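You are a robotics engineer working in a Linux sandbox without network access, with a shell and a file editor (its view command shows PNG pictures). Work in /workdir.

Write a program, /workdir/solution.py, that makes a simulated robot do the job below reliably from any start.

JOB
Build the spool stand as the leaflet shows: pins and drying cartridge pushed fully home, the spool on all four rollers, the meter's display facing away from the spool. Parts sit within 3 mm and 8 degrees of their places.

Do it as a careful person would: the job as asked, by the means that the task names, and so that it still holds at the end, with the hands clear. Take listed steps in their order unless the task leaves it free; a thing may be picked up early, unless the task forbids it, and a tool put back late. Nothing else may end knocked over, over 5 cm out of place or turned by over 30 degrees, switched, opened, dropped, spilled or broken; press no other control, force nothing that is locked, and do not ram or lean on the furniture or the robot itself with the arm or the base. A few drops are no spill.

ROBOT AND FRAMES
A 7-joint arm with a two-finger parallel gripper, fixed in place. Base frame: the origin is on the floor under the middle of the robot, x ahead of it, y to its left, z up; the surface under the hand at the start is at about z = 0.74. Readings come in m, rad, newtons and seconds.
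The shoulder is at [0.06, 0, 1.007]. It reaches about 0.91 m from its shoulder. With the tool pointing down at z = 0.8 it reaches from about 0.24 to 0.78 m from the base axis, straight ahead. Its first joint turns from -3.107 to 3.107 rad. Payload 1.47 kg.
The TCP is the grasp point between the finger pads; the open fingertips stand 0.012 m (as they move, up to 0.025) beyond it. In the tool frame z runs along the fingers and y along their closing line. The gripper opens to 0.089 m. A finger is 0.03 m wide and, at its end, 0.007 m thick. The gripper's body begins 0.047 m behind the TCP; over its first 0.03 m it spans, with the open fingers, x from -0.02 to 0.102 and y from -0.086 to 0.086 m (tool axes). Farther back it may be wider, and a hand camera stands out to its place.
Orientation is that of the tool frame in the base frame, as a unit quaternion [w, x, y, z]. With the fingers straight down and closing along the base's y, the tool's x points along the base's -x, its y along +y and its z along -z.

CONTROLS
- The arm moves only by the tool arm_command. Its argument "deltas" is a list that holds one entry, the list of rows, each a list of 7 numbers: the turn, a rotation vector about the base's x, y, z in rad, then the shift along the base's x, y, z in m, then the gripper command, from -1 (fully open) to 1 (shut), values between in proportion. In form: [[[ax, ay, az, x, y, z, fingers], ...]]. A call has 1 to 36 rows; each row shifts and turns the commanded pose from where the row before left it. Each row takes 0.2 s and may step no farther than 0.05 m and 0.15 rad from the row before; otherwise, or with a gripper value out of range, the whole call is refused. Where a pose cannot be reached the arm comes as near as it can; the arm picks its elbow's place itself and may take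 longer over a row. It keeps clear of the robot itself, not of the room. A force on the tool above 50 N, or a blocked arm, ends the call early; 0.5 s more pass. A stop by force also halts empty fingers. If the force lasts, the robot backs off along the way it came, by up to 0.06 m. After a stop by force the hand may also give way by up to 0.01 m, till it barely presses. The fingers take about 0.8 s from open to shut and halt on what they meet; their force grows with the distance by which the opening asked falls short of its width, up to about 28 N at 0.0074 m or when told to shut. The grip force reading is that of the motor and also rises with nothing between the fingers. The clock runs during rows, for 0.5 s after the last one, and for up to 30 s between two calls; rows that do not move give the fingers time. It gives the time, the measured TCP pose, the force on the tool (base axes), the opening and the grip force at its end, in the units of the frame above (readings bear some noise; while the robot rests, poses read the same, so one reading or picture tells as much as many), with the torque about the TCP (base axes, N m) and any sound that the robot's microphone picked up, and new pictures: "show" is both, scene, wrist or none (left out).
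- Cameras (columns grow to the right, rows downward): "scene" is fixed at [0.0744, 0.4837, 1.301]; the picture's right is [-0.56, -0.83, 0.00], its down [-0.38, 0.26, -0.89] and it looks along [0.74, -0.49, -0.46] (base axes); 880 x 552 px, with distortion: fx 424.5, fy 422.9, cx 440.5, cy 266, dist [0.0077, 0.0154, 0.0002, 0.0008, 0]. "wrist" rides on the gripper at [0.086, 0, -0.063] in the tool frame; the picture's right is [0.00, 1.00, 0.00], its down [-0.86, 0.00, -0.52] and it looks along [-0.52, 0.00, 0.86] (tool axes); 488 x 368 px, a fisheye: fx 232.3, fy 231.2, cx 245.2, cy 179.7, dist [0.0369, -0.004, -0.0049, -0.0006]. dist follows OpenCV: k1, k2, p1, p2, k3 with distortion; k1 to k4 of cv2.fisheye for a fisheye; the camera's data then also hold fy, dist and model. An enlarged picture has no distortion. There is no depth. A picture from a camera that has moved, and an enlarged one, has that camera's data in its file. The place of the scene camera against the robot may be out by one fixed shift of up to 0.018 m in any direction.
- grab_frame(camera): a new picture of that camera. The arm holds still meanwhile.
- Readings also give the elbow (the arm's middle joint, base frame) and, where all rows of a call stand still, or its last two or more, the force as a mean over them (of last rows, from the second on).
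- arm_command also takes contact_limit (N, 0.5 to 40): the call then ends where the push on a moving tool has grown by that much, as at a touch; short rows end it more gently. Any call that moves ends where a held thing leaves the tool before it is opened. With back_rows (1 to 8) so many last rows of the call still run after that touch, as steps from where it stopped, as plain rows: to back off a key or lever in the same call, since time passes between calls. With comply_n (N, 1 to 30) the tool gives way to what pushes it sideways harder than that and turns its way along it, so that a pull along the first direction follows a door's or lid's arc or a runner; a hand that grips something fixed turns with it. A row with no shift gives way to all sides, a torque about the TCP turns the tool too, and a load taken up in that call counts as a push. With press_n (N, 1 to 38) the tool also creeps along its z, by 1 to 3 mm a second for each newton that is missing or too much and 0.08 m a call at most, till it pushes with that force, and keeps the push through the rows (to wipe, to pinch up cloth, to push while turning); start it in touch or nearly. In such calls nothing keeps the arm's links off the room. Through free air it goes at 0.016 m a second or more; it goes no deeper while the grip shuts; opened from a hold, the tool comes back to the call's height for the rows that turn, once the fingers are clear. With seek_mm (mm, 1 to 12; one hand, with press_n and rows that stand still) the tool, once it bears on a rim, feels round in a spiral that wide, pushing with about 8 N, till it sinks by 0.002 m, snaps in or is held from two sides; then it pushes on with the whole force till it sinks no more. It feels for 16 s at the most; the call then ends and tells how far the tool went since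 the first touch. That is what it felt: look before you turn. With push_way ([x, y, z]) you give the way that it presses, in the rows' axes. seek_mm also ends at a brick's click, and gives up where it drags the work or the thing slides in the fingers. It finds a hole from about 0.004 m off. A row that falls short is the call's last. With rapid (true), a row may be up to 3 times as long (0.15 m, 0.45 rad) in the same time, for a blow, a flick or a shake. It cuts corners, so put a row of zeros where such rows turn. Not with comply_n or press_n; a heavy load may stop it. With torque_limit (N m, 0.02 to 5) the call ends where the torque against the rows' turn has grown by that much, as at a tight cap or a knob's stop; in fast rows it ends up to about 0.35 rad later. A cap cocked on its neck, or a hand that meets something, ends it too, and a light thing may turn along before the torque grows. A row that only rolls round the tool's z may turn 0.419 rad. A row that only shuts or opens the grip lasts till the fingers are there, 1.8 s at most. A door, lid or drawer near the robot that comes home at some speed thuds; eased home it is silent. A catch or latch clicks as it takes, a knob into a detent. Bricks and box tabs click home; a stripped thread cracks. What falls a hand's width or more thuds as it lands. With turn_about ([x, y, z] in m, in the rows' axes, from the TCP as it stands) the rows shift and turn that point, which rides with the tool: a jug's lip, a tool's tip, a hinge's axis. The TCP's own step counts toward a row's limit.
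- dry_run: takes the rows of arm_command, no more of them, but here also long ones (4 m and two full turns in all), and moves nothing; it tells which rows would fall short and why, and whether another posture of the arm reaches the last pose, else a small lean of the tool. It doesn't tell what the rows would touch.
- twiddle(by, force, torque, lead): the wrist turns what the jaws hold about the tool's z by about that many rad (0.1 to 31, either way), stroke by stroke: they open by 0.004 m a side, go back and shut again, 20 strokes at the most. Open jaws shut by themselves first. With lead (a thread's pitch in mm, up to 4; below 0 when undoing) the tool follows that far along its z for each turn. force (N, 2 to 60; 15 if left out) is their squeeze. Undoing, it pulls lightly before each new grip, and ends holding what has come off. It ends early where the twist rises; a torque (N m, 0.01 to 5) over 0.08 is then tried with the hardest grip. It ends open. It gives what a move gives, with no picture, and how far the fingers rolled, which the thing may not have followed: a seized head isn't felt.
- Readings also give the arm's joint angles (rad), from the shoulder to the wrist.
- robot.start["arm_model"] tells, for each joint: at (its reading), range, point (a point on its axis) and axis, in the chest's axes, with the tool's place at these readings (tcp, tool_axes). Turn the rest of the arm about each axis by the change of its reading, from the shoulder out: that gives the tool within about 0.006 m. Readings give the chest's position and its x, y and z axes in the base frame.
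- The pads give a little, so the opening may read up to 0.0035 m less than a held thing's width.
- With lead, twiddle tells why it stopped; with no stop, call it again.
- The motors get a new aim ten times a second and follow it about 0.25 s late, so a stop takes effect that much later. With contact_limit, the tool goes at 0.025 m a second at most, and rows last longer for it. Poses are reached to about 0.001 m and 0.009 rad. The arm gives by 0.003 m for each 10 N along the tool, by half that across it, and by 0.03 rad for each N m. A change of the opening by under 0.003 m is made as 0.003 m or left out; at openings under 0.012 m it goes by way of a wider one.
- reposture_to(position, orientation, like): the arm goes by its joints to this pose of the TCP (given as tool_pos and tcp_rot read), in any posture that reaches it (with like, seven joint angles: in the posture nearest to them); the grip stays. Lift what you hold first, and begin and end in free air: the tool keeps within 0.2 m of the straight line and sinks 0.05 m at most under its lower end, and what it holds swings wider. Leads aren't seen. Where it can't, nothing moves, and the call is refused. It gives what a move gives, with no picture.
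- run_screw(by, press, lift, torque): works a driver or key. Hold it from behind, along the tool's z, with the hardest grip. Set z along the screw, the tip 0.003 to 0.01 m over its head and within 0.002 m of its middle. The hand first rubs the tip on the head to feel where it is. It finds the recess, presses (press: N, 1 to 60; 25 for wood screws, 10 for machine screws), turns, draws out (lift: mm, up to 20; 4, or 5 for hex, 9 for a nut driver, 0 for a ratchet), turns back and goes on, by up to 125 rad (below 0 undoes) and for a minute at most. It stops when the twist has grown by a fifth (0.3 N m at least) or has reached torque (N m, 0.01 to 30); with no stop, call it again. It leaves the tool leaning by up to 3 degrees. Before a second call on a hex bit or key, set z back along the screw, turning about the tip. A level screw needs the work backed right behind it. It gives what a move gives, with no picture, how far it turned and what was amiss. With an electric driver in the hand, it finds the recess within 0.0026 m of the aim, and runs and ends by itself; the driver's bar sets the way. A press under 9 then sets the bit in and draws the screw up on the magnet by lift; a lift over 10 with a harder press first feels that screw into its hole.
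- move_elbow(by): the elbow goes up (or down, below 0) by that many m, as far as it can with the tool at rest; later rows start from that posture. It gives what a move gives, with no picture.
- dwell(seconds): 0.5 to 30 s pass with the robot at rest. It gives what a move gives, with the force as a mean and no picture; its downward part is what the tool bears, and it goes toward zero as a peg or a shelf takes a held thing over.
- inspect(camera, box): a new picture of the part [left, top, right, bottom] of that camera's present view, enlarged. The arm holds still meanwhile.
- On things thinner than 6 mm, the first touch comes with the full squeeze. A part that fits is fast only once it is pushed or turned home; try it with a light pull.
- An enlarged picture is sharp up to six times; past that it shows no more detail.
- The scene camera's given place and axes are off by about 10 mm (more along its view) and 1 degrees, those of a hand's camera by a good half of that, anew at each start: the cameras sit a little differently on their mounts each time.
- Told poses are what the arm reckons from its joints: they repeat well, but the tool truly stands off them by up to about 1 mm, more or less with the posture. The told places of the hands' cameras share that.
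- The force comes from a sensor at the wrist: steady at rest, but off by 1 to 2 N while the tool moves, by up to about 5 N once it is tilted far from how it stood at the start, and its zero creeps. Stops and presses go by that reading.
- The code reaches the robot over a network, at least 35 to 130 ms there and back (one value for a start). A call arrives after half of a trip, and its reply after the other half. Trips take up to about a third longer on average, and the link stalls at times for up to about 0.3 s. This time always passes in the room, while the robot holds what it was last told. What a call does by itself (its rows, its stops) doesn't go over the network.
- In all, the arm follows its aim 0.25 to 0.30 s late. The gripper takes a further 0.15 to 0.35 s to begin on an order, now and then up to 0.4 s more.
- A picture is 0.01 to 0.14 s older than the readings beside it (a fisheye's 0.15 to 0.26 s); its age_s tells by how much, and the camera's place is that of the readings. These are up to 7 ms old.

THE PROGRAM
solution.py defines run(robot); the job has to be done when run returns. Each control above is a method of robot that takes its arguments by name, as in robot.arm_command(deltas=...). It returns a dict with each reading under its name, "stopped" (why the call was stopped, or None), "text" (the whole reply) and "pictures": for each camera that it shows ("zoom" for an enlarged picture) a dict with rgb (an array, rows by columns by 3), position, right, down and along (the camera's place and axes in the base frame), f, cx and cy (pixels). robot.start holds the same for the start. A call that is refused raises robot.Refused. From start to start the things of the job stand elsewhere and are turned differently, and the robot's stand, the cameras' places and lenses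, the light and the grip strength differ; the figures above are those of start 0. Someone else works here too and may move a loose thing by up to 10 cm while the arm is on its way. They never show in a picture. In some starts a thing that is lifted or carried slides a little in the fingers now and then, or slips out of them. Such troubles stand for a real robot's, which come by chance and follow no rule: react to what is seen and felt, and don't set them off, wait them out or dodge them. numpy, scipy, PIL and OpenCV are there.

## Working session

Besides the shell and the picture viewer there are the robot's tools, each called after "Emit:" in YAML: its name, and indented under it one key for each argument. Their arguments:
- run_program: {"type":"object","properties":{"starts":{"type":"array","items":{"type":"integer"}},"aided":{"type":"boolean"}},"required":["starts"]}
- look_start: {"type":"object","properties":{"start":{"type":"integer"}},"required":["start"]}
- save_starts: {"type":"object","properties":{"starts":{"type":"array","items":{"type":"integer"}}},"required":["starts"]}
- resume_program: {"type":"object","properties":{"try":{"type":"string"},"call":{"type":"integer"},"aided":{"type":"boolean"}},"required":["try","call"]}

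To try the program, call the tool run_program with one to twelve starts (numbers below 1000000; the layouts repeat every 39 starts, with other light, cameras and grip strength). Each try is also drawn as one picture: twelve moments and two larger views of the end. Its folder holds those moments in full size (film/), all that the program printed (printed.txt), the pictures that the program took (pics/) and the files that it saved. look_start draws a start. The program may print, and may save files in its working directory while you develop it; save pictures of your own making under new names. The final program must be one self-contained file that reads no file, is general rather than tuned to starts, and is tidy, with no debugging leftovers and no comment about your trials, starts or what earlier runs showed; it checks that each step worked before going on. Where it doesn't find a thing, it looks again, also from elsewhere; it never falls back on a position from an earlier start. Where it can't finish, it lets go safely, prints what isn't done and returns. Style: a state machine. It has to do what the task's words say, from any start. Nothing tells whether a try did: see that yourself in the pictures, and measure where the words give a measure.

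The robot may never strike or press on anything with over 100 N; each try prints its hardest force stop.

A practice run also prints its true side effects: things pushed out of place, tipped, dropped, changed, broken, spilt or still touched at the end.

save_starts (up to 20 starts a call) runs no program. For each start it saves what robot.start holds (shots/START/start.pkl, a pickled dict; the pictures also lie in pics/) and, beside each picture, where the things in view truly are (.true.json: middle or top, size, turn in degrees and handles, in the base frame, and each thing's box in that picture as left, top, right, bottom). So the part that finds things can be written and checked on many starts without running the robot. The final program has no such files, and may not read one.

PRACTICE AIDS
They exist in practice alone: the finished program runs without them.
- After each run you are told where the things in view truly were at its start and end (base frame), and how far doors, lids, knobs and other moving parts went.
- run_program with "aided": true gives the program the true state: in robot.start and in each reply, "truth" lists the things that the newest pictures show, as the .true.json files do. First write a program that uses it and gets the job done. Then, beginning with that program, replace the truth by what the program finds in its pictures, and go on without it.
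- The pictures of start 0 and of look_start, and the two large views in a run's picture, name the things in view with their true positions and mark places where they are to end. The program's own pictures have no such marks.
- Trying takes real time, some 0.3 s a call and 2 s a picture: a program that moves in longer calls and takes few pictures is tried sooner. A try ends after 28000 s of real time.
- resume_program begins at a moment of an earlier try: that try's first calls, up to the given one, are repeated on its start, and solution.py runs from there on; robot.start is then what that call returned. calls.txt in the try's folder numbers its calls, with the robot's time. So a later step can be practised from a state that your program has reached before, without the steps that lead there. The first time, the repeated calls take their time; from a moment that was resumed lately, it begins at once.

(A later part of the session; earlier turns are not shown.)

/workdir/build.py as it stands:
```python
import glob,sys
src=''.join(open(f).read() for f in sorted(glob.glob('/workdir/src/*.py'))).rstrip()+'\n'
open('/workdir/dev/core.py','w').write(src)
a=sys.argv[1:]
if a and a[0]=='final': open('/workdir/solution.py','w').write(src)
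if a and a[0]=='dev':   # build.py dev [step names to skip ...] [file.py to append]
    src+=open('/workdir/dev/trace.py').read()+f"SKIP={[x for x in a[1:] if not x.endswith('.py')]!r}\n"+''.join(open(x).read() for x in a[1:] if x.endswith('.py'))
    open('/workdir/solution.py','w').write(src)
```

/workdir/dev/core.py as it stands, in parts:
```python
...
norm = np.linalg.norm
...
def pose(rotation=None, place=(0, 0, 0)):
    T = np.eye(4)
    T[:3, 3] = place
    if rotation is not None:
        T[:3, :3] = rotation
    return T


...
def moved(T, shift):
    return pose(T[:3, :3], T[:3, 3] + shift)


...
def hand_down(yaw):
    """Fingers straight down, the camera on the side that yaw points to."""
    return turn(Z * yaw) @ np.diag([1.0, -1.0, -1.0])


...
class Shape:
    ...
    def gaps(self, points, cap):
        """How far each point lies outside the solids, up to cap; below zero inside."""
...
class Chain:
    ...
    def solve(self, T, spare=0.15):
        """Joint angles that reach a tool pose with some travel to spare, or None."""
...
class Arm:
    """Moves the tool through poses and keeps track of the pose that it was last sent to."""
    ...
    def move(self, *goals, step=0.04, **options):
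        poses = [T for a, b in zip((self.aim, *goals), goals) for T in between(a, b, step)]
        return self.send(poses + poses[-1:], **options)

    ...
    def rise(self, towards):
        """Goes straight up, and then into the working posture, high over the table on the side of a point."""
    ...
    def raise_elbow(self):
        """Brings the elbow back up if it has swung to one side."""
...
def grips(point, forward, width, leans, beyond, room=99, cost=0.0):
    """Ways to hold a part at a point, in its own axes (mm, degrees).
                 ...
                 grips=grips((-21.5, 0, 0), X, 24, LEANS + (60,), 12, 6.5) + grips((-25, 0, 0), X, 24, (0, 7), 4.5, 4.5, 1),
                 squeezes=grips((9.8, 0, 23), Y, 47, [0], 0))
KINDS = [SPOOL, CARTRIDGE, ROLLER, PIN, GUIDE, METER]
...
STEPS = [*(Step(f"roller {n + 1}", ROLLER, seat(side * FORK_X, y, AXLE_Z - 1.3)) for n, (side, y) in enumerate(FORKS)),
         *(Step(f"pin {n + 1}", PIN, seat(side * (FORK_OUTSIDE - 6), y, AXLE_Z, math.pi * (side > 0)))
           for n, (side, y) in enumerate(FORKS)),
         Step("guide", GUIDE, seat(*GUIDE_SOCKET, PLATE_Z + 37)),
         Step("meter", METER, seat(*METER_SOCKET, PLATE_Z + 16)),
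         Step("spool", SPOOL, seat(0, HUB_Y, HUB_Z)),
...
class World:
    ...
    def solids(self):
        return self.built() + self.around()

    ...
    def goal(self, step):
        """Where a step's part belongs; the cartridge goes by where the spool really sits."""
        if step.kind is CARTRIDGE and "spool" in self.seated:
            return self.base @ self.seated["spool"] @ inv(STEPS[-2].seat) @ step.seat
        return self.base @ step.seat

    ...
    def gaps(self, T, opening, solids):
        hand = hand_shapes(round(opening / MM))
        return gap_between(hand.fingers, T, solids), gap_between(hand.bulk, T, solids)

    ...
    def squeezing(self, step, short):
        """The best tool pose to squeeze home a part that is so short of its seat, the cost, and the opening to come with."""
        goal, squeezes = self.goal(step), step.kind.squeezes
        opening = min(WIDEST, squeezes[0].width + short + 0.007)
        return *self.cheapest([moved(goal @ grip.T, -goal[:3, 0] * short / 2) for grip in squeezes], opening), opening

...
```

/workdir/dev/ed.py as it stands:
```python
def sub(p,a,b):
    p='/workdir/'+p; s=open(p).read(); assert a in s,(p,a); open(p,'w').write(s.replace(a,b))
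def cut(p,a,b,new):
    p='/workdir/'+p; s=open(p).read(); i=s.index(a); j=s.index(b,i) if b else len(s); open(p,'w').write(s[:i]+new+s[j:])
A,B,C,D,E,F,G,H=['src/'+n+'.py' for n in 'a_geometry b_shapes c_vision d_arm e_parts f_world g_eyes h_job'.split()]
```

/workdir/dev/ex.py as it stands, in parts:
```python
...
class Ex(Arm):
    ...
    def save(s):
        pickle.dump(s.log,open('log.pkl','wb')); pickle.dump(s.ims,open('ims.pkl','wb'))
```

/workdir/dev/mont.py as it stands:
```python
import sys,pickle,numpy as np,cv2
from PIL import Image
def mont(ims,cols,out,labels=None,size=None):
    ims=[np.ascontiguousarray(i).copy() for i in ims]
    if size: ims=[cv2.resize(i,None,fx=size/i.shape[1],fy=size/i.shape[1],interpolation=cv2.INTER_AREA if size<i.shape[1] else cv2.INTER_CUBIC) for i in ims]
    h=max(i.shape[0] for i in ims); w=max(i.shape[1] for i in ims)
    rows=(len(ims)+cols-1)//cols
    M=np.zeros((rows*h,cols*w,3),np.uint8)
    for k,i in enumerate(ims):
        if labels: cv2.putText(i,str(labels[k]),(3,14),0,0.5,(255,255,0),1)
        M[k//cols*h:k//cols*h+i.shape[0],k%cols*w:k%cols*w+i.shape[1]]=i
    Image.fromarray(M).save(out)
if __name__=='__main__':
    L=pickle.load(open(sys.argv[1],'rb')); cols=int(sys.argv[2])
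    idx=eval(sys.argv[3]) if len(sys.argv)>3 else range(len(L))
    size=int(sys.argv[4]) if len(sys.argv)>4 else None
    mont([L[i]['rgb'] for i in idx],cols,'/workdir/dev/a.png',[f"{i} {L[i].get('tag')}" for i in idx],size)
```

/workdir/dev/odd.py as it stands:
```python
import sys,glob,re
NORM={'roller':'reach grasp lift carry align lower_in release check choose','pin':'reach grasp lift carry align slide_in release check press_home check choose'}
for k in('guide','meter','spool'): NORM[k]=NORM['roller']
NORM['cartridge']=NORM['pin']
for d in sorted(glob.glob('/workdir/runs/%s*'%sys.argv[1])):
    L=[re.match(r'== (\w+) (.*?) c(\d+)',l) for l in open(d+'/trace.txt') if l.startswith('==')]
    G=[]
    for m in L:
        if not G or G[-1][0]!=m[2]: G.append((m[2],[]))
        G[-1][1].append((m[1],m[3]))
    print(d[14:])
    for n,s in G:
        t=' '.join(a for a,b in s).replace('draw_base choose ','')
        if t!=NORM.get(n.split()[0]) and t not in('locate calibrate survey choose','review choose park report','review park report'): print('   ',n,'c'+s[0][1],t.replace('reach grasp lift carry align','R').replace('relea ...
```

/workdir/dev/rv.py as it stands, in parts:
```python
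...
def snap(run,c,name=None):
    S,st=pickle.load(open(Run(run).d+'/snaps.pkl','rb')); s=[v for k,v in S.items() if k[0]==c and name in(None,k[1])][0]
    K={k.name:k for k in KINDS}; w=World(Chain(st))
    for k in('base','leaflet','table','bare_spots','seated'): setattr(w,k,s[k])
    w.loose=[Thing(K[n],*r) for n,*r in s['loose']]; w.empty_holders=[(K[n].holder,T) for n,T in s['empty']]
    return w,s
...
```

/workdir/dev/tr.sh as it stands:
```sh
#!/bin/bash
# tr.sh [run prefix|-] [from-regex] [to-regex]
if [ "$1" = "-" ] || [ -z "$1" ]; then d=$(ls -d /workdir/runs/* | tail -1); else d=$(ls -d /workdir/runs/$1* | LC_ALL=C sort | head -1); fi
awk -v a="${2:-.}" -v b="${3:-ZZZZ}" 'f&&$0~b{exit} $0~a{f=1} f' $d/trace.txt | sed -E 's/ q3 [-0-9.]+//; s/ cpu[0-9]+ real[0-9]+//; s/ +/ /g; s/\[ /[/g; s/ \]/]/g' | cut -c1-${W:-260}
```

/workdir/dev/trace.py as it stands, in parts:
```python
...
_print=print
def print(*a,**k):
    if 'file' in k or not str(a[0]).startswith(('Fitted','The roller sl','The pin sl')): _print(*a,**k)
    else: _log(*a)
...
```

```bash
cd /workdir; W=150 dev/tr.sh 036_start146 "== slide_in cartridge" "== choose" | head -70
```

```text
== slide_in cartridge c347 held [-34.7 -0.1 19.9] [-179.9 -15.8 179.7]
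 c348 t653 2 [206.1 302.7 865.8] e [0.5 1. 0.7] 10 F [-0.5, -0.1, -0.4] w23.6/17 q7 -2.4 
 c349 t654 4 [211.3 311.4 865.6] e [0.1 0.4 0.5] 12 F [-0.9, -1.1, -1.0] w23.6/18 q7 -2.4 
 #179 sight_base base [233.5 392.5 740.3] [-0. 0. -121.1] d [0.2 -0.1 0.3 0.3 0.5 -33.2] m0.85 s0.93 c0.99 seen0.45 = 1.42
 #180 sight_fitted spool [255.3 380.3 855.6] [-0. -0.2 -121.1] d [0.3 0.8 0.7 -2.8 1.7 -1.3] m0.99 s0.94 c0.89 seen0.34 = 1.39
 #181 sight_held cartridge [233.3 343.3 855.7] [-9.7 0.4 58.4] d [0. 0. 0. 1.1 -0.6 0.5] m0.83 s0.87 c0.41 seen0.63 = 1.08
 c351 t657 5 [219.2 324.1 866.9] e [0.1 -0.2 1.1] 5 F [-1.0, -2.2, 1.4] w23.6/17 q7 -2.4 
 #182 sight_base base [233.4 392.4 740.4] [-0. 0. -121.] d [-0.1 -0.1 0.4 0.3 0.4 1.6] m0.96 s0.90 c0.93 seen0.32 = 1.37
 #183 sight_fitted spool [255.7 379.2 860.1] [-0. 0.3 -121.1] d [0.9 -0.4 -0.9 5.1 -3.1 -2.3] m0.67 s0.40 c0.34 seen0.42 = 0.57
 #184 sight_held cartridge [240.9 356.2 857.2] [-9.8 0.2 58.9] d [-0. -0. 0. 0.4 -0.2 0.1] m0.75 s0.79 c0.41 seen0.63 = 1.00
 #185 sight_held cartridge [240.3 355.5 857.8] [-9.8 -0.3 59.] d [-0.6 -0.3 2. 37.9 -22.9 7.3] m0.67 s0.77 c0.41 seen0.63 = 0.97
 #186 sight_held cartridge [240. 355.1 858.1] [-9.8 -0.5 59.] d [-0.9 -1.1 1. 11.6 -7. 2.4] m0.80 s0.75 c0.42 seen0.63 = 0.96
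 c353 t660 4 [222.2 329.5 867.2] e [0. 0.1 1.4] 5 F [-0.9, -1.7, 0.9] w23.6/18 q7 -2.4 STOP
 #187 sight_base base [233.5 392.5 740.3] [-0. 0. -120.9] d [0.1 0.1 0.3 0.3 0.5 -33.9] m0.66 s0.92 c0.91 seen0.26 = 1.38
 #188 sight_fitted spool [257.1 379.1 859.4] [-0. 0.5 -121.7] d [2.1 -0.6 4.5 7.6 -4.6 -12.9] m0.68 s0.46 c0.42 seen0.39 = 0.67
 #189 sight_held cartridge [243.8 361.5 857.6] [-9.8 0.2 59.] d [-0.1 -0.1 0.1 1.9 -1.1 0.6] m0.81 s0.78 c0.39 seen0.63 = 0.98
 #190 sight_held cartridge [243.3 360.9 858.2] [-9.8 -0.4 59.] d [-0.5 -1.5 -2. -48.3 29. -10.1] m0.71 s0.83 c0.41 seen0.63 = 1.03
 #191 sight_held cartridge [243.3 360.9 858.2] [-9.8 -0.4 59.] d [-0.4 -1.9 -3.3 -77.3 46.5 -15.9] m0.80 s0.83 c0.41 seen0.63 = 1.03
== release cartridge c354 held [-34.6 -0.1 19.7] [-179.9 -15.6 179.7]
 c355 t663 1 [222.1 329.3 867.1] e [-0.1 -0.1 1.3] 5 F [-1.3, -1.3, 0.2] w35.5/0 q7 -2.4 
 c356 t665 5 [208.2 322.4 914.6] e [0.1 0.1 1.4] 5 F [-0.7, -0.2, 0.5] w35.5/0 q7 -2.5 
== check cartridge c356
 #192 sight_base base [233.4 392.9 740.1] [-0. 0. -121.] d [-0.1 0.4 0.1 0.2 0.3 -1.7] m0.44 s0.88 c1.00 seen0.13 = 1.38
 #193 sight_fitted spool [255.8 381.7 854.9] [-0. -0.1 -121.] d [1. 1.6 0.1 -0.8 0.5 -0.2] m1.04 s0.97 c0.90 seen0.44 = 1.42
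 #194 sight_fitted cartridge [240.5 356.5 853.6] [0. -5. 59.4] d [-0.1 -0. -0.5 33.2 -20. 7.8] m1.08 s0.92 c0.63 seen0.73 = 1.24
== press_home cartridge c357
 c358 t667 1 [208.3 322.4 914.5] e [0.2 0.1 1.3] 5 F [-0.7, -0.3, 0.4] w72.7/0 q7 -2.5 
 c359 t669 5 [207.9 322.5 1051.9] e [-0.2 0.2 1.9] 5 F [-0.4, -0.3, 0.3] w72.7/0 q7 -2.5 
 c361 t679 18 [250. 372.9 1101.] e [-0.4 0.3 0.4] 7 F [0.1, -0.2, 0.3] w72.7/0 q7 -1.4 
 c362 t686 5 [250. 372. 950.2] e [-0.4 -0.6 -0.1] 6 F [-0.1, 0.0, 0.3] w72.7/0 q7 -1.4 
 c363 t688 11 [249.9 372.1 900.7] e [-0.5 -0.5 0.4] 6 F [-0.1, 0.0, 0.0] w72.7/0 q7 -1.5 
 c364 t689 2 [250.9 373.4 900.7] e [-0. 0. 0.4] 6 F [-0.1, -0.1, -0.1] w72.7/0 q7 -1.5 
 c365 t690 1 [250.8 373.4 900.7] e [-0.1 0. 0.4] 6 F [-0.2, -0.1, -0.1] w65.5/0 q7 -1.5 
 c366 t692 2 [251.7 374.8 900.7] e [-0. 0.1 0.4] 6 F [-0.1, -0.3, 0.1] w65.5/0 q7 -1.5 
 c367 t693 1 [251.8 374.7 900.8] e [0.1 0. 0.5] 6 F [-0.1, -0.3, 0.2] w62.8/0 q7 -1.5 
 c368 t694 2 [251.8 375.8 900.7] e [-0.7 -0.2 0.4] 5 F [-0.4, -0.4, -0.1] w62.8/0 q7 -1.5 
 c369 t695 1 [252.3 375.9 900.7] e [-0.2 -0.1 0.4] 6 F [0.1, -0.1, 0.3] w58.8/0 q7 -1.5 
 c370 t696 2 [253.2 376.9 900.8] e [-0. -0.4 0.5] 6 F [0.1, -0.2, 0.1] w58.8/0 q7 -1.5 
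 c371 t698 1 [253.2 376.9 900.8] e [-0. -0.4 0.5] 6 F [0.1, -0.2, 0.2] w55.6/0 q7 -1.5 
 c372 t698 2 [254.3 378.6 900.6] e [0.3 0. 0.3] 6 F [0.0, -0.2, 0.2] w55.6/0 q7 -1.5 
 c373 t700 1 [254.3 378.5 900.6] e [0.3 -0.1 0.3] 6 F [0.0, -0.2, 0.2] w52.8/0 q7 -1.5 
 c374 t701 2 [253.9 379.5 900.7] e [-0.9 -0.3 0.4] 6 F [0.0, -0.2, 0.2] w52.8/0 q7 -1.5 
 c375 t702 1 [253.9 379.5 900.7] e [-0.9 -0.3 0.4] 6 F [0.0, -0.2, 0.2] w49.6/0 q7 -1.5 
 c376 t703 2 [254.9 380.4 900.8] e [-0.2 0.1 0.5] 6 F [0.0, -0.1, 0.1] w49.6/0 q7 -1.5 
 c377 t705 1 [255. 380.8 901.2] e [-0.1 0.5 0.9] 6 F [0.0, 0.1, 0.0] w43.9/28 q7 -1.5 
 c378 t706 1 [255. 380.8 901.2] e [-0.1 0.5 0.9] 6 F [0.0, -0.1, -0.1] w50.8/0 q7 -1.5 
 c379 t708 5 [254.5 379.8 950.5] e [-0.6 -0.5 0.2] 6 F [-0.2, -0.1, 0.1] w50.8/0 q7 -1.4 
== check cartridge c379
 #195 sight_base base [233.3 392.1 740.1] [-0. -0. -120.8] d [-0.1 -0.8 0.1 0. 0. -30.9] m0.29 s0.86 c0.87 seen0.10 = 1.30
 #196 sight_fitted spool [255.2 380.4 854.6] [-0. -0.2 -121.2] d [0.4 1.1 -0.2 -3.5 2.1 -7.2] m1.30 s0.84 c0.63 seen0.89 = 1.16
 #197 sight_fitted cartridge [241. 357. 853.7] [0. -2.7 59.4] d [-2.1 -3.4 -0. 1.6 -0.9 9.7] m0.63 s0.90 c0.53 seen0.46 = 1.16
== press_home cartridge c380
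 c381 t710 1 [254.5 379.7 950.6] e [-0.6 -0.6 0.3] 6 F [-0.1, -0.2, 0.0] w70.1/0 q7 -1.4 
 c382 t711 3 [249.8 372.7 975.5] e [-0.6 0.2 0.2] 5 F [0.0, 0.0, 0.0] w70.1/0 q7 -1.4 
 c383 t713 2 [250. 372.5 950.5] e [-0.4 0. 0.5] 5 F [-0.1, -0.2, 0.3] w70.1/0 q7 -1.4 
 c384 t716 12 [250.1 372.2 900.5] e [-0.2 -0.2 0.5] 5 F [-0.2, -0.2, 0.2] w70.1/0 q7 -1.5 
 c385 t717 2 [250.9 373.4 900.8] e [0.1 0.2 0.8] 5 F [-0.4, -0.3, 0.2] w70.1/0 q7 -1.5 
 c386 t718 1 [250.9 373.4 901.] e [0.1 0.2 1.] 5 F [-0.5, -0.2, 0.9] w62.8/0 q7 -1.5 
 c387 t719 2 [250.7 374.2 901.] e [-0.9 -0.3 1.] 5 F [-0.6, -0.5, 0.6] w62.8/0 q7 -1.5 
 c388 t720 1 [251.3 374.3 901.5] e [-0.3 -0.2 1.5] 5 F [-1.3, -1.2, 2.7] w60.4/1 q7 -1.5 
 c389 t721 2 [251.7 375.3 901.9] e [-0.7 -0.5 1.9] 5 F [-1.8, -1.7, 3.4] w60.4/1 q7 -1.5 
 c390 t723 1 [252.1 375.7 902.6] e [-0.3 -0.1 2.6] 6 F [-1.1, -1.5, 4.0] w57.6/3 q7 -1.5 
 c391 t724 2 [252.5 376.5 902.3] e [-0.7 -0.6 2.3] 10 F [-2.4, -2.7, 5.1] w57.1/2 q7 -1.5 
 c392 t725 1 [252.9 376.7 902.8] e [-0.3 -0.4 2.8] 4 F [-2.4, -2.1, 5.9] w55.6/3 q7 -1.5 
 c393 t726 2 [253.2 377.8 902.6] e [-0.8 -0.5 2.6] 7 F [-2.5, -3.1, 6.9] w55.6/3 q7 -1.5 
 c394 t727 1 [253.5 378.2 903.] e [-0.5 -0.1 3.] 8 F [-1.8, -2.3, 6.5] w52.4/3 q7 -1.5 
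 c395 t728 2 [253.6 379.2 903.1] e [-0.9 0. 3.1] 12 F [-2.4, -3.0, 7.4] w52.4/3 q7 -1.5 
 c396 t730 1 [254.8 380.7 904.9] e [0.3 1.5 4.9] 4 F [0.1, -0.6, 7.0] w43.9/28 q7 -1.5 
 c397 t732 1 [254.9 380.7 905.1] e [0.4 1.5 5.1] 4 F [-0.2, -0.3, -0.1] w50.8/0 q7 -1.5 
 c398 t734 5 [254.2 379.2 950.4] e [-0.4 -0.2 0.4] 4 F [-0.3, -0.2, 0.0] w50.8/0 q7 -1.4 
```

```bash
cd /workdir; W=150 dev/tr.sh 036_start141 "== align meter" "== release" | head -50;  W=150 dev/tr.sh 036_start155 "== align pin 4" "== release" | head -70
```

```text
== align meter c304 held [-0.7 0.6 24.] [-179.8 -0.4 0.4]
 #160 sight_held meter [584.1 92.5 787.5] [-0.2 0.2 49.6] d [0. -0.1 0. -1.1 2.5 0.6] m0.95 s0.85 c0.83 seen0.74 = 1.26
 #161 sight_base base [506.7 121.2 740.1] [0. 0. 49.7] d [0.1 0.3 0.1 0. 0.1 -1.1] m1.06 s0.90 c0.98 seen0.33 = 1.39
 c307 t589 2 [583.9 93.4 804.1] e [0.7 -0.2 -0.5] 4 F [-0.3, -0.3, 0.1] w14.0/17 q7 -0.6 
 #162 sight_held meter [584.2 92.5 780.1] [-0.2 0.1 49.7] d [0. 0. 0. 0.9 -1. 0.4] m0.97 s0.86 c0.83 seen0.74 = 1.27
 #163 sight_base base [506.5 121. 740.1] [0. 0. 49.7] d [-0.2 -0.2 0.1 -0.1 0.1 0.4] m0.60 s0.92 c0.97 seen0.19 = 1.41
== lower_in meter c308 held [-0.6 0.6 24.] [-179.7 -0.5 0.3]
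 c309 t591 3 [583.8 93.4 801.1] e [0.8 0. -0.4] 3 F [-0.4, 0.3, 0.2] w14.0/15 q7 -0.6 
 c310 t593 9 [583.7 93.3 801.1] e [0.7 -0.1 0.] 3 F [-0.4, -0.1, 0.4] w14.0/15 q7 -0.6 STOP
 c311 t594 9 [583.8 93.4 801.1] e [0.8 0. 0.] 3 F [-0.3, -0.1, 0.7] w14.0/15 q7 -0.6 STOP
 c312 t611 3 [581.3 99.5 800.5] e [0. 0. 0.] 0 F [2.1, 0.1, 4.1] w14.0/15 q7 -0.6 STOP the tool went since the first touch: [-0.0026, 0.006, -0.0003]
 #164 sight_base base [503.3 122.7 740.1] [0. 0. 52.9] d [-3.2 1.8 0.1 -0. 0.1 19.6] m0.51 s0.94 c0.95 seen0.16 = 1.41
 #165 sight_held meter [582.3 99. 774.4] [0.1 -0.3 51.1] d [0.5 0.3 -2.2 4.1 4.9 1.2] m0.50 s0.59 c0.67 seen0.74 = 0.92
 #166 sight_held meter [581.5 98.2 773.2] [0.3 3.3 51.6] d [0.3 0.1 -3.3 -15.2 25.9 9.1] m0.67 s0.72 c0.65 seen0.69 = 1.05
 #167 sight_held meter [579.9 96.1 766.1] [0. 24.2 51.8] d [4.2 5. -12.6 -2.1 12.3 14.4] m0.76 s0.71 c0.79 seen0.72 = 1.10
 c314 t614 3 [579. 99. 811.3] e [-2.3 -0.5 -3.5] 13 F [-0.4, -0.4, -0.1] w14.0/15 q7 -0.7 
== carry meter c314 held [-1.3 0.8 27.3] [-179.1 -4.1 -0.2]
 c315 t615 4 [578. 99. 811.5] e [-2.3 0.2 -3.7] 12 F [-0.2, -0.3, 0.1] w14.0/15 q7 -0.7 
 c316 t616 2 [580.7 98.5 815.] e [0.4 -0.3 0.2] 7 F [0.1, -0.5, 0.0] w14.0/15 q7 -0.7 
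== align meter c316 held [-1.3 0.8 27.3] [-179.1 -4.1 -0.2]
 #168 sight_held meter [581.9 98.4 787.7] [0.4 -0. 52.7] d [-0. -0. -0. 0.1 0.7 -1.4] m0.39 s0.58 c0.75 seen0.78 = 0.96
 #169 sight_held meter [582. 98.6 781.6] [-0.2 -2.8 52.9] d [0.6 0.9 -6.1 61.1 -56.7 2.4] m0.81 s0.91 c0.83 seen0.78 = 1.33
== carry meter c317 held [-1.6 0.6 33.4] [-179.5 -1.3 -0.3]
 c318 t618 4 [581.4 99.3 821.6] e [0. -0.5 0.2] 3 F [-0.1, -0.3, 0.1] w14.0/16 q7 -0.7 
== align meter c318 held [-1.6 0.6 33.4] [-179.5 -1.3 -0.3]
 #170 sight_held meter [581.6 98.1 788.2] [0. -0. 52.9] d [-0. 0. 0. 0.2 -0.8 0.1] m1.09 s0.93 c0.84 seen0.78 = 1.35
 #171 sight_base base [501.6 122.9 740.] [0. 0. 52.4] d [-1.8 0.1 -0. -0.1 0.1 -7.1] m1.09 s0.86 c0.96 seen0.31 = 1.35
 c321 t620 2 [579.5 99.4 813.9] e [0. 0. 0.] 3 F [-0.1, -0.3, 0.2] w14.0/15 q7 -0.7 
 #172 sight_held meter [579.7 98.3 780.6] [0. -0. 52.4] d [0. 0.1 0.1 0.5 -1.1 -0.4] m1.10 s0.90 c0.81 seen0.79 = 1.31
 #173 sight_base base [501.7 122.8 740.1] [-0. 0. 52.5] d [0.2 -0.1 0.1 -0.3 0.2 -34.4] m0.60 s0.88 c0.97 seen0.21 = 1.37
== lower_in meter c322 held [-1.5 0.6 33.3] [-179.6 -1.3 -0.3]
 c323 t622 3 [579.7 98.6 810.8] e [0. -0.6 -0.1] 4 F [0.2, -0.5, 0.1] w14.0/15 q7 -0.7 
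 c324 t624 10 [579.7 98.6 806.5] e [0. -0.6 -0.] 3 F [-0.1, -0.4, 0.3] w14.0/15 q7 -0.7 STOP
 c325 t626 7 [579.8 98.4 800.5] e [0.1 -0.8 0.] 2 F [-0.3, -0.3, 0.4] w14.0/15 q7 -0.7 STOP
 #174 sight_base base [501.9 122.6 740.1] [-0. 0. 52.5] d [0.1 -0.1 0.1 -0.3 0.1 -35.1] m0.40 s0.98 c0.97 seen0.14 = 1.46
 #175 sight_held meter [580. 97.3 767.3] [0. -0. 52.4] d [0. 0. 0.1 -0.6 -0.1 -0.3] m1.03 s0.90 c0.78 seen0.72 = 1.28
== align pin 4 c254 held [23.9 -0.5 14.9] [-180. -0.5 -0.6]
 #131 sight_held pin [227.5 350.9 783.1] [-0.2 -0.3 -18.7] d [0.1 -0.1 -0.9 0.7 2. -2.9] m1.04 s0.84 c0.90 seen0.95 = 1.29
 #132 sight_base base [309.1 391.3 740.1] [0. 0. 161.1] d [0.9 1. 0.1 -0.4 -0. -34.6] m1.11 s0.79 c1.00 seen0.45 = 1.29
 c257 t529 2 [212.1 357.1 799.6] e [0.9 1.3 0.5] 6 F [-0.1, 0.0, -0.5] w15.5/14 q7 1.4 
 #133 sight_held pin [235.1 349.6 784.1] [-0.2 -0.2 -18.7] d [0. 0. -0.1 0.2 0.5 -0.4] m1.22 s0.85 c0.96 seen0.93 = 1.33
 #134 sight_base base [309. 391.2 740.2] [0. 0. 161.1] d [-0. -0.1 0.2 -0.9 -0.2 -1.1] m0.69 s0.89 c1.00 seen0.21 = 1.39
== slide_in pin 4 c258 held [24. -0.5 15.8] [-180. -0.6 -0.4]
 c259 t530 2 [214.8 355.3 799.6] e [1. 1. 0.3] 4 F [-0.3, -0.1, 0.0] w15.5/15 q7 1.4 
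 c260 t532 3 [221. 352.9 800.] e [0.1 1. 0.7] 6 F [-2.8, 0.6, 0.7] w15.5/15 q7 1.4 
 #135 sight_base base [311.7 389.9 740.1] [0. 0. 162.8] d [2.7 -1.3 0.1 -0.6 0.1 -4.9] m0.59 s0.84 c1.00 seen0.16 = 1.34
 #136 sight_held pin [244. 345.4 784.5] [-0.2 -0.1 -18.6] d [-0.1 0. 0. 0.3 0.8 -0.6] m1.23 s0.92 c0.95 seen0.76 = 1.39
 c262 t533 4 [210.2 356.4 799.8] e [1.2 0.8 0.5] 6 F [0.2, -0.1, -0.2] w15.5/14 q7 1.4 
== carry pin 4 c262 held [23.9 -0.5 15.8] [-180. -0.7 -0.3]
 c263 t535 4 [208.6 354.4 798.8] e [0.4 0.8 -0.4] 4 F [0.1, 0.1, -0.4] w15.5/15 q7 1.4 
== align pin 4 c263 held [23.9 -0.5 15.8] [-180. -0.7 -0.3]
 #137 sight_held pin [231.6 347.5 783.2] [-0.2 0.1 -17.3] d [-0.1 0. -0.1 1.3 4.2 -1.5] m1.06 s0.87 c0.92 seen0.95 = 1.33
 #138 sight_base base [311.8 390. 740.1] [0. 0. 162.8] d [0.1 0.1 0.1 -0.3 -0.1 -35.2] m1.09 s0.79 c0.99 seen0.45 = 1.28
 c266 t536 2 [215.2 352.4 798.9] e [0.2 0.8 -0.3] 11 F [0.0, 0.0, -0.3] w15.5/15 q7 1.4 
 #139 sight_held pin [238.4 345.7 783.5] [-0.1 -0.4 -16.7] d [-0. 0. -0.1 0.2 0.5 0.2] m1.23 s0.83 c0.96 seen0.94 = 1.31
 #140 sight_base base [311.8 389.9 740.1] [0. 0. 162.8] d [0. -0.1 0.1 -0.7 -0.2 -0.5] m0.70 s0.88 c1.00 seen0.22 = 1.38
== slide_in pin 4 c267 held [23.8 -0.4 16.] [180. -1. -0.3]
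 c268 t538 2 [218.2 351.1 798.8] e [0.5 0.9 -0.4] 11 F [0.1, -0.1, -0.3] w15.5/15 q7 1.4 
 c269 t539 3 [225.1 349.2 799.7] e [0.2 1.2 0.5] 8 F [-3.4, -0.3, 2.0] w15.5/15 q7 1.4 
 #141 sight_base base [314.7 389.1 740.1] [0. 0. 164.1] d [2.9 -0.8 0.1 -0.6 -0. 23.4] m0.53 s0.83 c1.00 seen0.16 = 1.33
 #142 sight_held pin [248.2 342.3 784.3] [-0.2 -0.3 -17.1] d [-0.1 -0. 0.1 0.2 0.5 -0.5] m1.24 s0.91 c0.94 seen0.75 = 1.38
 c271 t541 4 [213.3 352.9 799.] e [0.8 1.4 -0.2] 7 F [-0.2, -0.3, -0.2] w15.5/14 q7 1.4 
== carry pin 4 c271 held [23.7 -0.4 15.9] [180. -1. -0.2]
 c272 t542 4 [212.8 351.2 799.] e [0.6 0.8 -0.2] 8 F [0.0, 0.1, -0.3] w15.5/14 q7 1.4 
== align pin 4 c272 held [23.7 -0.4 15.9] [180. -1. -0.2]
 #143 sight_held pin [235.8 345. 783.4] [-0.1 -0.2 -15.6] d [-0.2 0.1 -0.2 0.4 1.5 -0.8] m1.16 s0.88 c0.94 seen0.94 = 1.35
 #144 sight_base base [314.6 389.1 740.1] [0. 0. 164.2] d [-0.1 0. 0.1 -0.4 -0. 1.] m1.42 s0.79 c0.99 seen0.46 = 1.28
 c275 t544 2 [220. 349.1 799.2] e [1. 0.7 -0.] 6 F [-0.4, 0.2, -0.1] w15.5/15 q7 1.4 
 #145 sight_held pin [243. 342.9 783.6] [-0.1 -0.2 -15.6] d [-0. -0. -0.1 0.1 0.4 -0.2] m1.23 s0.87 c0.97 seen0.91 = 1.35
 #146 sight_base base [314.9 388.8 740.2] [0. 0. 164.1] d [0.3 -0.3 0.2 -0.8 -0.1 -1.] m0.67 s0.86 c1.00 seen0.20 = 1.36
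== slide_in pin 4 c276 held [23.5 -0.4 16.2] [180. -1.1 -0.2]
 c277 t545 2 [222.4 347.7 799.] e [0.3 0.9 -0.4] 6 F [-0.2, 0.3, -0.3] w15.5/15 q7 1.4 
 c278 t546 3 [230. 345.4 800.] e [0.7 0.6 0.6] 6 F [-0.4, -0.4, -0.2] w15.5/15 q7 1.3 
 #147 sight_base base [317.5 388.5 740.2] [0. -0. 165.] d [2.5 -0.3 0.2 -0.7 0.2 -20.] m0.57 s0.85 c1.00 seen0.17 = 1.35
 #148 sight_held pin [253. 339.2 784.5] [-0.1 -0.1 -15.7] d [-0.1 -0. 0.2 0.2 0.9 -0.9] m1.33 s0.90 c0.94 seen0.73 = 1.37
 c280 t548 4 [239.9 342.8 799.2] e [0.9 0.8 -0.] 11 F [-0.7, -0.9, -0.9] w15.5/15 q7 1.3 
 #149 sight_base base [316.7 389.2 740.1] [0. 0. 164.8] d [-0.8 0.7 0.1 -0.9 -0.2 32.5] m0.51 s0.89 c1.00 seen0.18 = 1.39
 #150 sight_held pin [263.1 336.8 783.9] [-0.2 -0.4 -14.9] d [0. -0.1 0. 0.9 3.5 -0.6] m1.37 s0.97 c0.93 seen0.61 = 1.43
 c282 t550 4 [247.2 341. 799.2] e [0.1 0.5 0.1] 8 F [-0.9, -1.2, -0.5] w15.5/15 q7 1.3 
 #151 sight_base base [316.8 389.3 740.4] [0.1 0. 164.8] d [0.1 0.2 0.4 -1. -0.2 0.3] m0.62 s0.90 c0.96 seen0.18 = 1.38
 #152 sight_held pin [270.5 335. 784.] [-0.2 -0.1 -15.] d [0.1 -0. 0. 1.2 4.3 -1.3] m1.15 s0.99 c0.89 seen0.42 = 1.43
 c284 t552 2 [251. 340.4 798.7] e [0.1 0.8 -0.5] 6 F [-2.7, -1.0, -0.4] w15.5/15 q7 1.2 
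 #153 sight_base base [317.3 389.8 740.] [0. 0.1 165.] d [0.5 0.5 -0. -0.7 -0.8 -31.3] m0.53 s0.89 c1.00 seen0.17 = 1.39
 #154 sight_held pin [274.3 334.5 783.6] [-0.2 -0.1 -14.9] d [-0. 0. 0.1 0.2 0.8 -0.6] m0.71 s0.83 c0.85 seen0.29 = 1.26
```

```bash
cd /workdir; sed -n '/^def cartridge_shape/,/^BASE/p;/^def tip_depth/,$p' src/b_shapes.py | head -110; W=150 dev/tr.sh 036_start146 "== check cartridge c398" "== choose" | grep -v " 2 \[" | head -40
```

```text
def cartridge_shape():
    solids = [lathe([(-29.4, 11), (-28.4, 12), (-12.5, 12)]), lathe([(-13.5, 29), (-10.5, 29)]),
              lathe([(-11.5, 25), (26.5, 25), (29.5, 22)])]
    return Shape([(WHITE, s) for s in solids], [(ring(12.2, -13.5), -X)])


def tip_depth(opening):
def tip_depth(opening):
    """How far the fingertips stand beyond the TCP: they swing on 55 mm links."""
    """How far the fingertips stand beyond the TCP: they swing on 55 mm links."""
    return math.sqrt(0.055 ** 2 - (opening / 2 - 0.00894) ** 2) - 0.02974
    return math.sqrt(0.055 ** 2 - (opening / 2 - 0.00894) ** 2) - 0.02974




def finger_solids(opening):
def finger_solids(opening):
    y, z = opening / 2 / MM, tip_depth(opening) / MM
    y, z = opening / 2 / MM, tip_depth(opening) / MM
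    solids = []
    solids = []
    for s in (-1, 1):
    for s in (-1, 1):
        for half, inner, outer, end in ((15, 0, 2.2, -0.5), (16, 2, 6.5, 0.4)):
        for half, inner, outer, end in ((15, 0, 2.2, -0.5), (16, 2, 6.5, 0.4)):
            outline = rounded(2 * half, 39, 3, 0, 3)[:, [0, 2, 1]] + [0, 0, z + end - 19.5]
            outline = rounded(2 * half, 39, 3, 0, 3)[:, [0, 2, 1]] + [0, 0, z + end - 19.5]
            solids.append(np.vstack([outline + [0, s * (y + d), 0] for d in (inner, outer)]))
            solids.append(np.vstack([outline + [0, s * (y + d), 0] for d in (inner, outer)]))
        solids.append(np.vstack([box((-8, 8), (s * (y + 6), s * (y + 12.5)), (z - 39, z - 11)),
        solids.append(np.vstack([box((-8, 8), (s * (y + 6), s * (y + 12.5)), (z - 39, z - 11)),
                                 box((-4, 4), (s * (y + 6), s * (y + 12.5)), (z - 6,))]))
                                 box((-4, 4), (s * (y + 6), s * (y + 12.5)), (z - 6,))]))
    return solids
    return solids




def body_solids(opening):
def body_solids(opening):
    y, z = opening / 2 / MM, tip_depth(opening) / MM
    y, z = opening / 2 / MM, tip_depth(opening) / MM
    solids = [np.vstack([box((-21, 21), (-46, 46), (-47,)), box((-24, 24), (-52, 52), (-53,)),
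    solids = [np.vstack([box((-21, 21), (-46, 46), (-47,)), box((-24, 24), (-52, 52), (-53,)),
                         box((-38, 38), (-52, 52), (-150,))])]
                         box((-38, 38), (-52, 52), (-150,))])]
    for s in (-1, 1):
    for s in (-1, 1):
        solids.append(np.vstack([box((-15, 15), (s * (y + 3), s * (y + 18)), (z - 35, z - 48)),
        solids.append(np.vstack([box((-15, 15), (s * (y + 3), s * (y + 18)), (z - 35, z - 48)),
                                 box((-15, 15), (s * (y / 2 + 10), s * (y + 42)), (z - 62,))]))
                                 box((-15, 15), (s * (y / 2 + 10), s * (y + 42)), (z - 62,))]))
        solids.append(box((-8, 8), (s * 30, s * (y / 1.6 + 59)), (z - 60, z - 100)))
        solids.append(box((-8, 8), (s * 30, s * (y / 1.6 + 59)), (z - 60, z - 100)))
    return solids
    return solids




def wrist_solids():
def wrist_solids():
    camera = np.vstack([box((68,), (-22, 22), (-70,)), box((102,), (-22, 22), (-50,)),
    camera = np.vstack([box((68,), (-22, 22), (-70,)), box((102,), (-22, 22), (-50,)),
                        box((90,), (-22, 22), (-108,)), box((124,), (-22, 22), (-88,))])
                        box((90,), (-22, 22), (-108,)), box((124,), (-22, 22), (-88,))])
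    stalk = np.vstack([box((20,), (-12, 12), (-105, -145)), box((95,), (-12, 12), (-75, -110))])
    stalk = np.vstack([box((20,), (-12, 12), (-105, -145)), box((95,), (-12, 12), (-75, -110))])
    wrist = lathe([(-150, 52), (-190, 125), (-300, 125)], 12)[:, [1, 2, 0]]
    wrist = lathe([(-150, 52), (-190, 125), (-300, 125)], 12)[:, [1, 2, 0]]
    return [camera, stalk, box((-58, -20), (-28, 28), (-82, -130)), wrist]
    return [camera, stalk, box((-58, -20), (-28, 28), (-82, -130)), wrist]




Hand = namedtuple("Hand", "seen fingers bulk")
Hand = namedtuple("Hand", "seen fingers bulk")




@functools.lru_cache(None)
@functools.lru_cache(None)
def hand_shapes(millimetres):
def hand_shapes(millimetres):
    """The hand at an opening: what its camera sees of it, its fingers, and all that lies behind them."""
    """The hand at an opening: what its camera sees of it, its fingers, and all that lies behind them."""
    fingers, body = finger_solids(millimetres * MM), body_solids(millimetres * MM)
    fingers, body = finger_solids(millimetres * MM), body_solids(millimetres * MM)
    return Hand(*(Shape([(BLACK, solid) for solid in solids], step=step)
    return Hand(*(Shape([(BLACK, solid) for solid in solids], step=step)
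                  for solids, step in ((fingers + body, 5), (fingers, 1.2), (body + wrist_solids(), 4))))
                  for solids, step in ((fingers + body, 5), (fingers, 1.2), (body + wrist_solids(), 4))))




def leaflet_shape():
def leaflet_shape():
    """The room that the leaflet takes up behind the middle of its lower edge."""
    """The room that the leaflet takes up behind the middle of its lower edge."""
    return Shape([(WHITE, np.vstack([box((-235, 235), (-8, 200), (0,)), box((-235, 235), (140, 200), (270,))]))], step=6)
    return Shape([(WHITE, np.vstack([box((-235, 235), (-8, 200), (0,)), box((-235, 235), (140, 200), (270,))]))], step=6)




== check cartridge c398
 #198 sight_base base [233.3 392.1 740.1] [-0. 0. -121.1] d [-0. 0. 0.1 0. 0. -4.8] m0.38 s0.92 c0.98 seen0.11 = 1.41
 #199 sight_fitted spool [255.3 380.5 854.6] [-0. -0.2 -121.4] d [0.6 1.3 -0.2 -3.5 2.1 -5.2] m1.30 s0.85 c0.66 seen0.85 = 1.18
 #200 sight_fitted cartridge [248.4 368.6 853.9] [0. 0.3 59.] d [-1. -2.2 0.2 -1.6 1. 6.2] m0.30 s0.93 c0.55 seen0.16 = 1.20
== press_home cartridge c399
 c400 t736 1 [254.2 379.2 950.2] e [-0.4 -0.2 0.2] 4 F [-0.3, -0.2, -0.1] w56.9/0 q7 -1.4 
 c401 t737 3 [253.4 378.4 975.3] e [-0.7 -0.1 0.3] 4 F [-0.1, -0.3, -0.3] w56.9/0 q7 -1.4 
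 c403 t742 11 [253.8 378. 900.5] e [-0.2 -0.3 0.5] 3 F [-0.1, -0.2, 0.1] w56.9/0 q7 -1.5 
 c405 t744 1 [253.8 378.9 900.4] e [-0.7 -0.2 0.4] 4 F [-0.4, -0.3, 0.0] w49.9/0 q7 -1.5 
 c407 t751 1 [254.6 379.4 900.9] e [-0. 0.1 0.9] 5 F [-0.2, 0.0, 2.5] w46.8/28 q7 -1.5 
 c408 t752 1 [254.3 378.6 900.1] e [-0.3 -0.7 0.1] 3 F [-0.3, -0.4, 0.1] w53.6/0 q7 -1.5 
 c409 t753 5 [254.4 379.2 950.7] e [-0.3 -0.3 0.7] 5 F [-0.4, -0.2, 0.0] w53.6/0 q7 -1.5 
== check cartridge c409
 #201 sight_base base [233.3 392.1 740.1] [-0. -0. -121.] d [0. -0. 0.1 -0. 0. -33.1] m0.31 s0.93 c1.00 seen0.11 = 1.43
 #202 sight_fitted spool [255.3 380.2 854.3] [-0. -0.3 -121.4] d [0.5 1. -0.4 -3.9 2.4 -7.] m1.29 s0.85 c0.65 seen0.87 = 1.18
 #203 sight_fitted cartridge [249.5 370.2 853.6] [0. 0.4 58.9] d [0.2 -0.2 0.1 -2.1 1.3 3.9] m0.31 s0.89 c0.58 seen0.15 = 1.18
Fitted: cartridge, 0.3 mm and 0.3 degrees off.
```

```bash
cd /workdir; cat > dev/x_trim.py <<'E'

def run(robot):
    arm=Arm(robot); arm.rise(np.array([.45,0,.74])); rng=np.random.default_rng(1); out=[]
    for n in range(40):
        yaw=rng.uniform(-.7,.7); r=rng.uniform(.36,.62)
        T=pose(hand_down(yaw+rng.uniform(-2,2)),[r*math.cos(yaw),r*math.sin(yaw),.97])
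        if arm.chain.solve(T) is None: continue
        arm.move(moved(T,Z*.012)); arm.raise_elbow(); arm.move(moved(T,Z*.003),step=.015)
        arm.move(T,step=.002); es=[(arm.tool-T)[:3,3]]; off=np.zeros(3)
        for k in range(3):
            off=off-es[-1]*[1,1,0]; arm.move(moved(T,off)); es.append((arm.tool-T)[:3,3])
        arm.move(moved(T,off-Z*.004),step=.0015,contact_limit=4); es.append((arm.tool-moved(T,-Z*.004))[:3,3])
        out.append(es)
    a=norm(np.array(out)[:,:,:2],axis=2)*1e3
    np.save('trim.npy',np.array(out)); _print(np.round(a.mean(0),2),np.round(a.max(0),2)); _print(np.round(a[a[:,0]>.6],1).tolist())
E
python3 build.py dev dev/x_trim.py
```

```text
(no output)
```

Emit:
run_program:
  starts: [0]

```text
start 0: the program ran to its end; ended at 466 s after 291 calls; force stops 0; side effects: none; picture: runs/041_start0/film.png
truly, at the start (base frame, m): roller stand base middle [0.468, -0.073, 0.766], turned -93.0 degrees; orange roller middle [0.33, 0.058, 0.764], turned 1.0 degrees; yellow axle pin middle [0.329, 0.127, 0.764], turned 91.0 degrees; orange roller middle [0.386, 0.058, 0.764], turned 1.0 degrees; yellow axle pin middle [0.385, 0.127, 0.764], turned 91.0 degrees; orange roller middle [0.331, -0.196, 0.764], turned 2.0 degrees; yellow axle pin middle [0.333, -0.265, 0.764], turned 92.0 degrees; orange roller middle [0.387, -0.194, 0.764], turned 2.0 degrees; yellow axle pin middle [0.389, -0.263, 0.764], turned 92.0 degrees; small red spool middle [0.6, 0.188, 0.828], turned -91.0 degrees; white drying cartridge middle [0.505, -0.227, 0.776], turned 73.0 degrees; green filament guide middle [0.441, -0.385, 0.782], turned -79.0 degrees; damp meter middle [0.6, -0.402, 0.756], turned -148.0 degrees; roller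 holder middle [0.358, 0.098, 0.751], turned -89.0 degrees; cartridge rest middle [0.506, -0.223, 0.748], turned -107.0 degrees; spool chock middle [0.6, 0.188, 0.756], turned -88.0 degrees
truly, at the end (base frame, m): roller stand base middle [0.468, -0.073, 0.766], turned -93.0 degrees; orange roller middle [0.33, 0.058, 0.764], turned 1.0 degrees; yellow axle pin middle [0.329, 0.127, 0.764], turned 91.0 degrees; orange roller middle [0.386, 0.058, 0.764], turned 1.0 degrees; yellow axle pin middle [0.385, 0.127, 0.764], turned 91.0 degrees; orange roller middle [0.387, -0.194, 0.764], turned 2.0 degrees; small red spool middle [0.6, 0.188, 0.828], turned -91.0 degrees; green filament guide middle [0.441, -0.385, 0.782], turned -79.0 degrees; roller holder middle [0.358, 0.098, 0.751], turned -89.0 degrees; spool chock middle [0.6, 0.188, 0.756], turned -88.0 degrees
[33.31 27.75 26.97 26.12 24.84] [462.18 452.69 443.21 433.81 398.83]
[[0.8, 0.5, 0.5, 0.7, 0.5], [0.6, 0.6, 0.6, 0.5, 0.6], [0.8, 0.9, 0.6, 0.9, 0.8], [64.4, 63.5, 61.6, 59.4, 56.1], [0.7, 0.7, 0.6, 0.7, 0.4], [94.7, 94.7, 94.7, 94.7, 92.7], [289.3, 75.7, 51.4, 31.1, 20.4], [462.2, 452.7, 443.2, 433.8, 398.8], [93.5, 93.5, 93.5, 93.5, 93.5], [315.2, 315.2, 315.2, 315.2, 315.2]]
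```

```bash
cd /workdir; python3 build.py dev; python3 -c "
import numpy as np
np.set_printoptions(suppress=True,precision=1,linewidth=150)
a=np.load('runs/041_start0/trim.npy')[:,:,:2]*1e3; n=np.linalg.norm(a,axis=2); a=a[n[:,0]<3]; n=n[n[:,0]<3]
print(len(a),np.sqrt((n**2).mean(0)).round(2).tolist(),n.max(0))
for r in a[n[:,0]>.5]: print(r.round(1).tolist())"
```

```text
34 [0.42, 0.49, 0.66, 0.57, 0.56] [0.8 0.9 1.4 1.  1.1]
[[-0.4, -0.4], [0.4, 0.5], [-0.2, -0.3], [-0.2, -0.3], [0.3, -0.3]]
[[0.1, -0.5], [-0.7, 0.1], [0.8, 0.4], [-0.8, 0.1], [-0.3, -0.2]]
[[-0.4, -0.7], [0.2, 0.4], [0.1, 0.4], [-0.6, -0.5], [0.0, -0.5]]
[[-0.4, -0.5], [0.4, 0.4], [0.4, 0.4], [-0.3, -0.4], [-0.2, -0.6]]
[[0.1, -0.7], [-0.2, 0.9], [0.1, -0.5], [-0.9, 0.1], [-0.8, 0.2]]
[[0.5, -0.2], [0.5, -0.2], [-0.4, 0.4], [-0.4, 0.4], [-0.2, 0.3]]
[[-0.6, -0.1], [0.6, 0.2], [-0.8, -0.4], [0.6, 0.1], [0.9, 0.3]]
[[-0.4, -0.5], [0.3, 0.7], [0.3, 0.6], [-0.4, -0.5], [-0.3, -0.2]]
```

```bash
cd /workdir; cat > dev/e1.py <<'E'
from ed import *
sub(E,'squeezes=grips((9.8, 0, 23), Y, 47, [0], 0))','squeezes=grips((9.8, 0, 17), Y, 47, [0], 0))')
E
PYTHONPATH=dev python3 dev/e1.py; python3 build.py dev; cd dev; cat > t57.py <<'E'
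from rv import *
w,s=snap('036_start146',357); st=STEPS[-1]
for short in(0,.005,.015,.02):
    T,c,o=w.squeezing(st,short); print(short,c,o,np.array(w.gaps(T,o,w.solids()))*1e3,np.array(w.gaps(moved(T,w.goal(st)[:3,0]*short/2),.047,w.solids()))*1e3)
E
python3 t57.py
```

```text
0 5.08976483840514 0.054 [3.6  2.28] [ 0.1 -0.2]
0.005 5.1196265801764795 0.059 [3.6  1.73] [ 0.1 -0.2]
Traceback (most recent call last):
  File "/workdir/dev/t57.py", line 4, in <module>
    T,c,o=w.squeezing(st,short); print(short,c,o,np.array(w.gaps(T,o,w.solids()))*1e3,np.array(w.gaps(moved(T,w.goal(st)[:3,0]*short/2),.047,w.solids()))*1e3)
                                                          ~~~~~~^^^^^^^^^^^^^^^^
  File "/workdir/dev/core.py", line 1046, in gaps
    return gap_between(hand.fingers, T, solids), gap_between(hand.bulk, T, solids)
           ~~~~~~~~~~~^^^^^^^^^^^^^^^^^^^^^^^^^
  File "/workdir/dev/core.py", line 946, in gap_between
    least = min(FAR, apply(T, shape.hull)[:, 2].min() - TABLE)
                     ~~~~~^^^^^^^^^^^^^^^
  File "/workdir/dev/core.py", line 48, in apply
    return np.asarray(points) @ T[:3, :3].T + T[:3, 3]
                                ~^^^^^^^^
TypeError: 'NoneType' object is not subscriptable
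```

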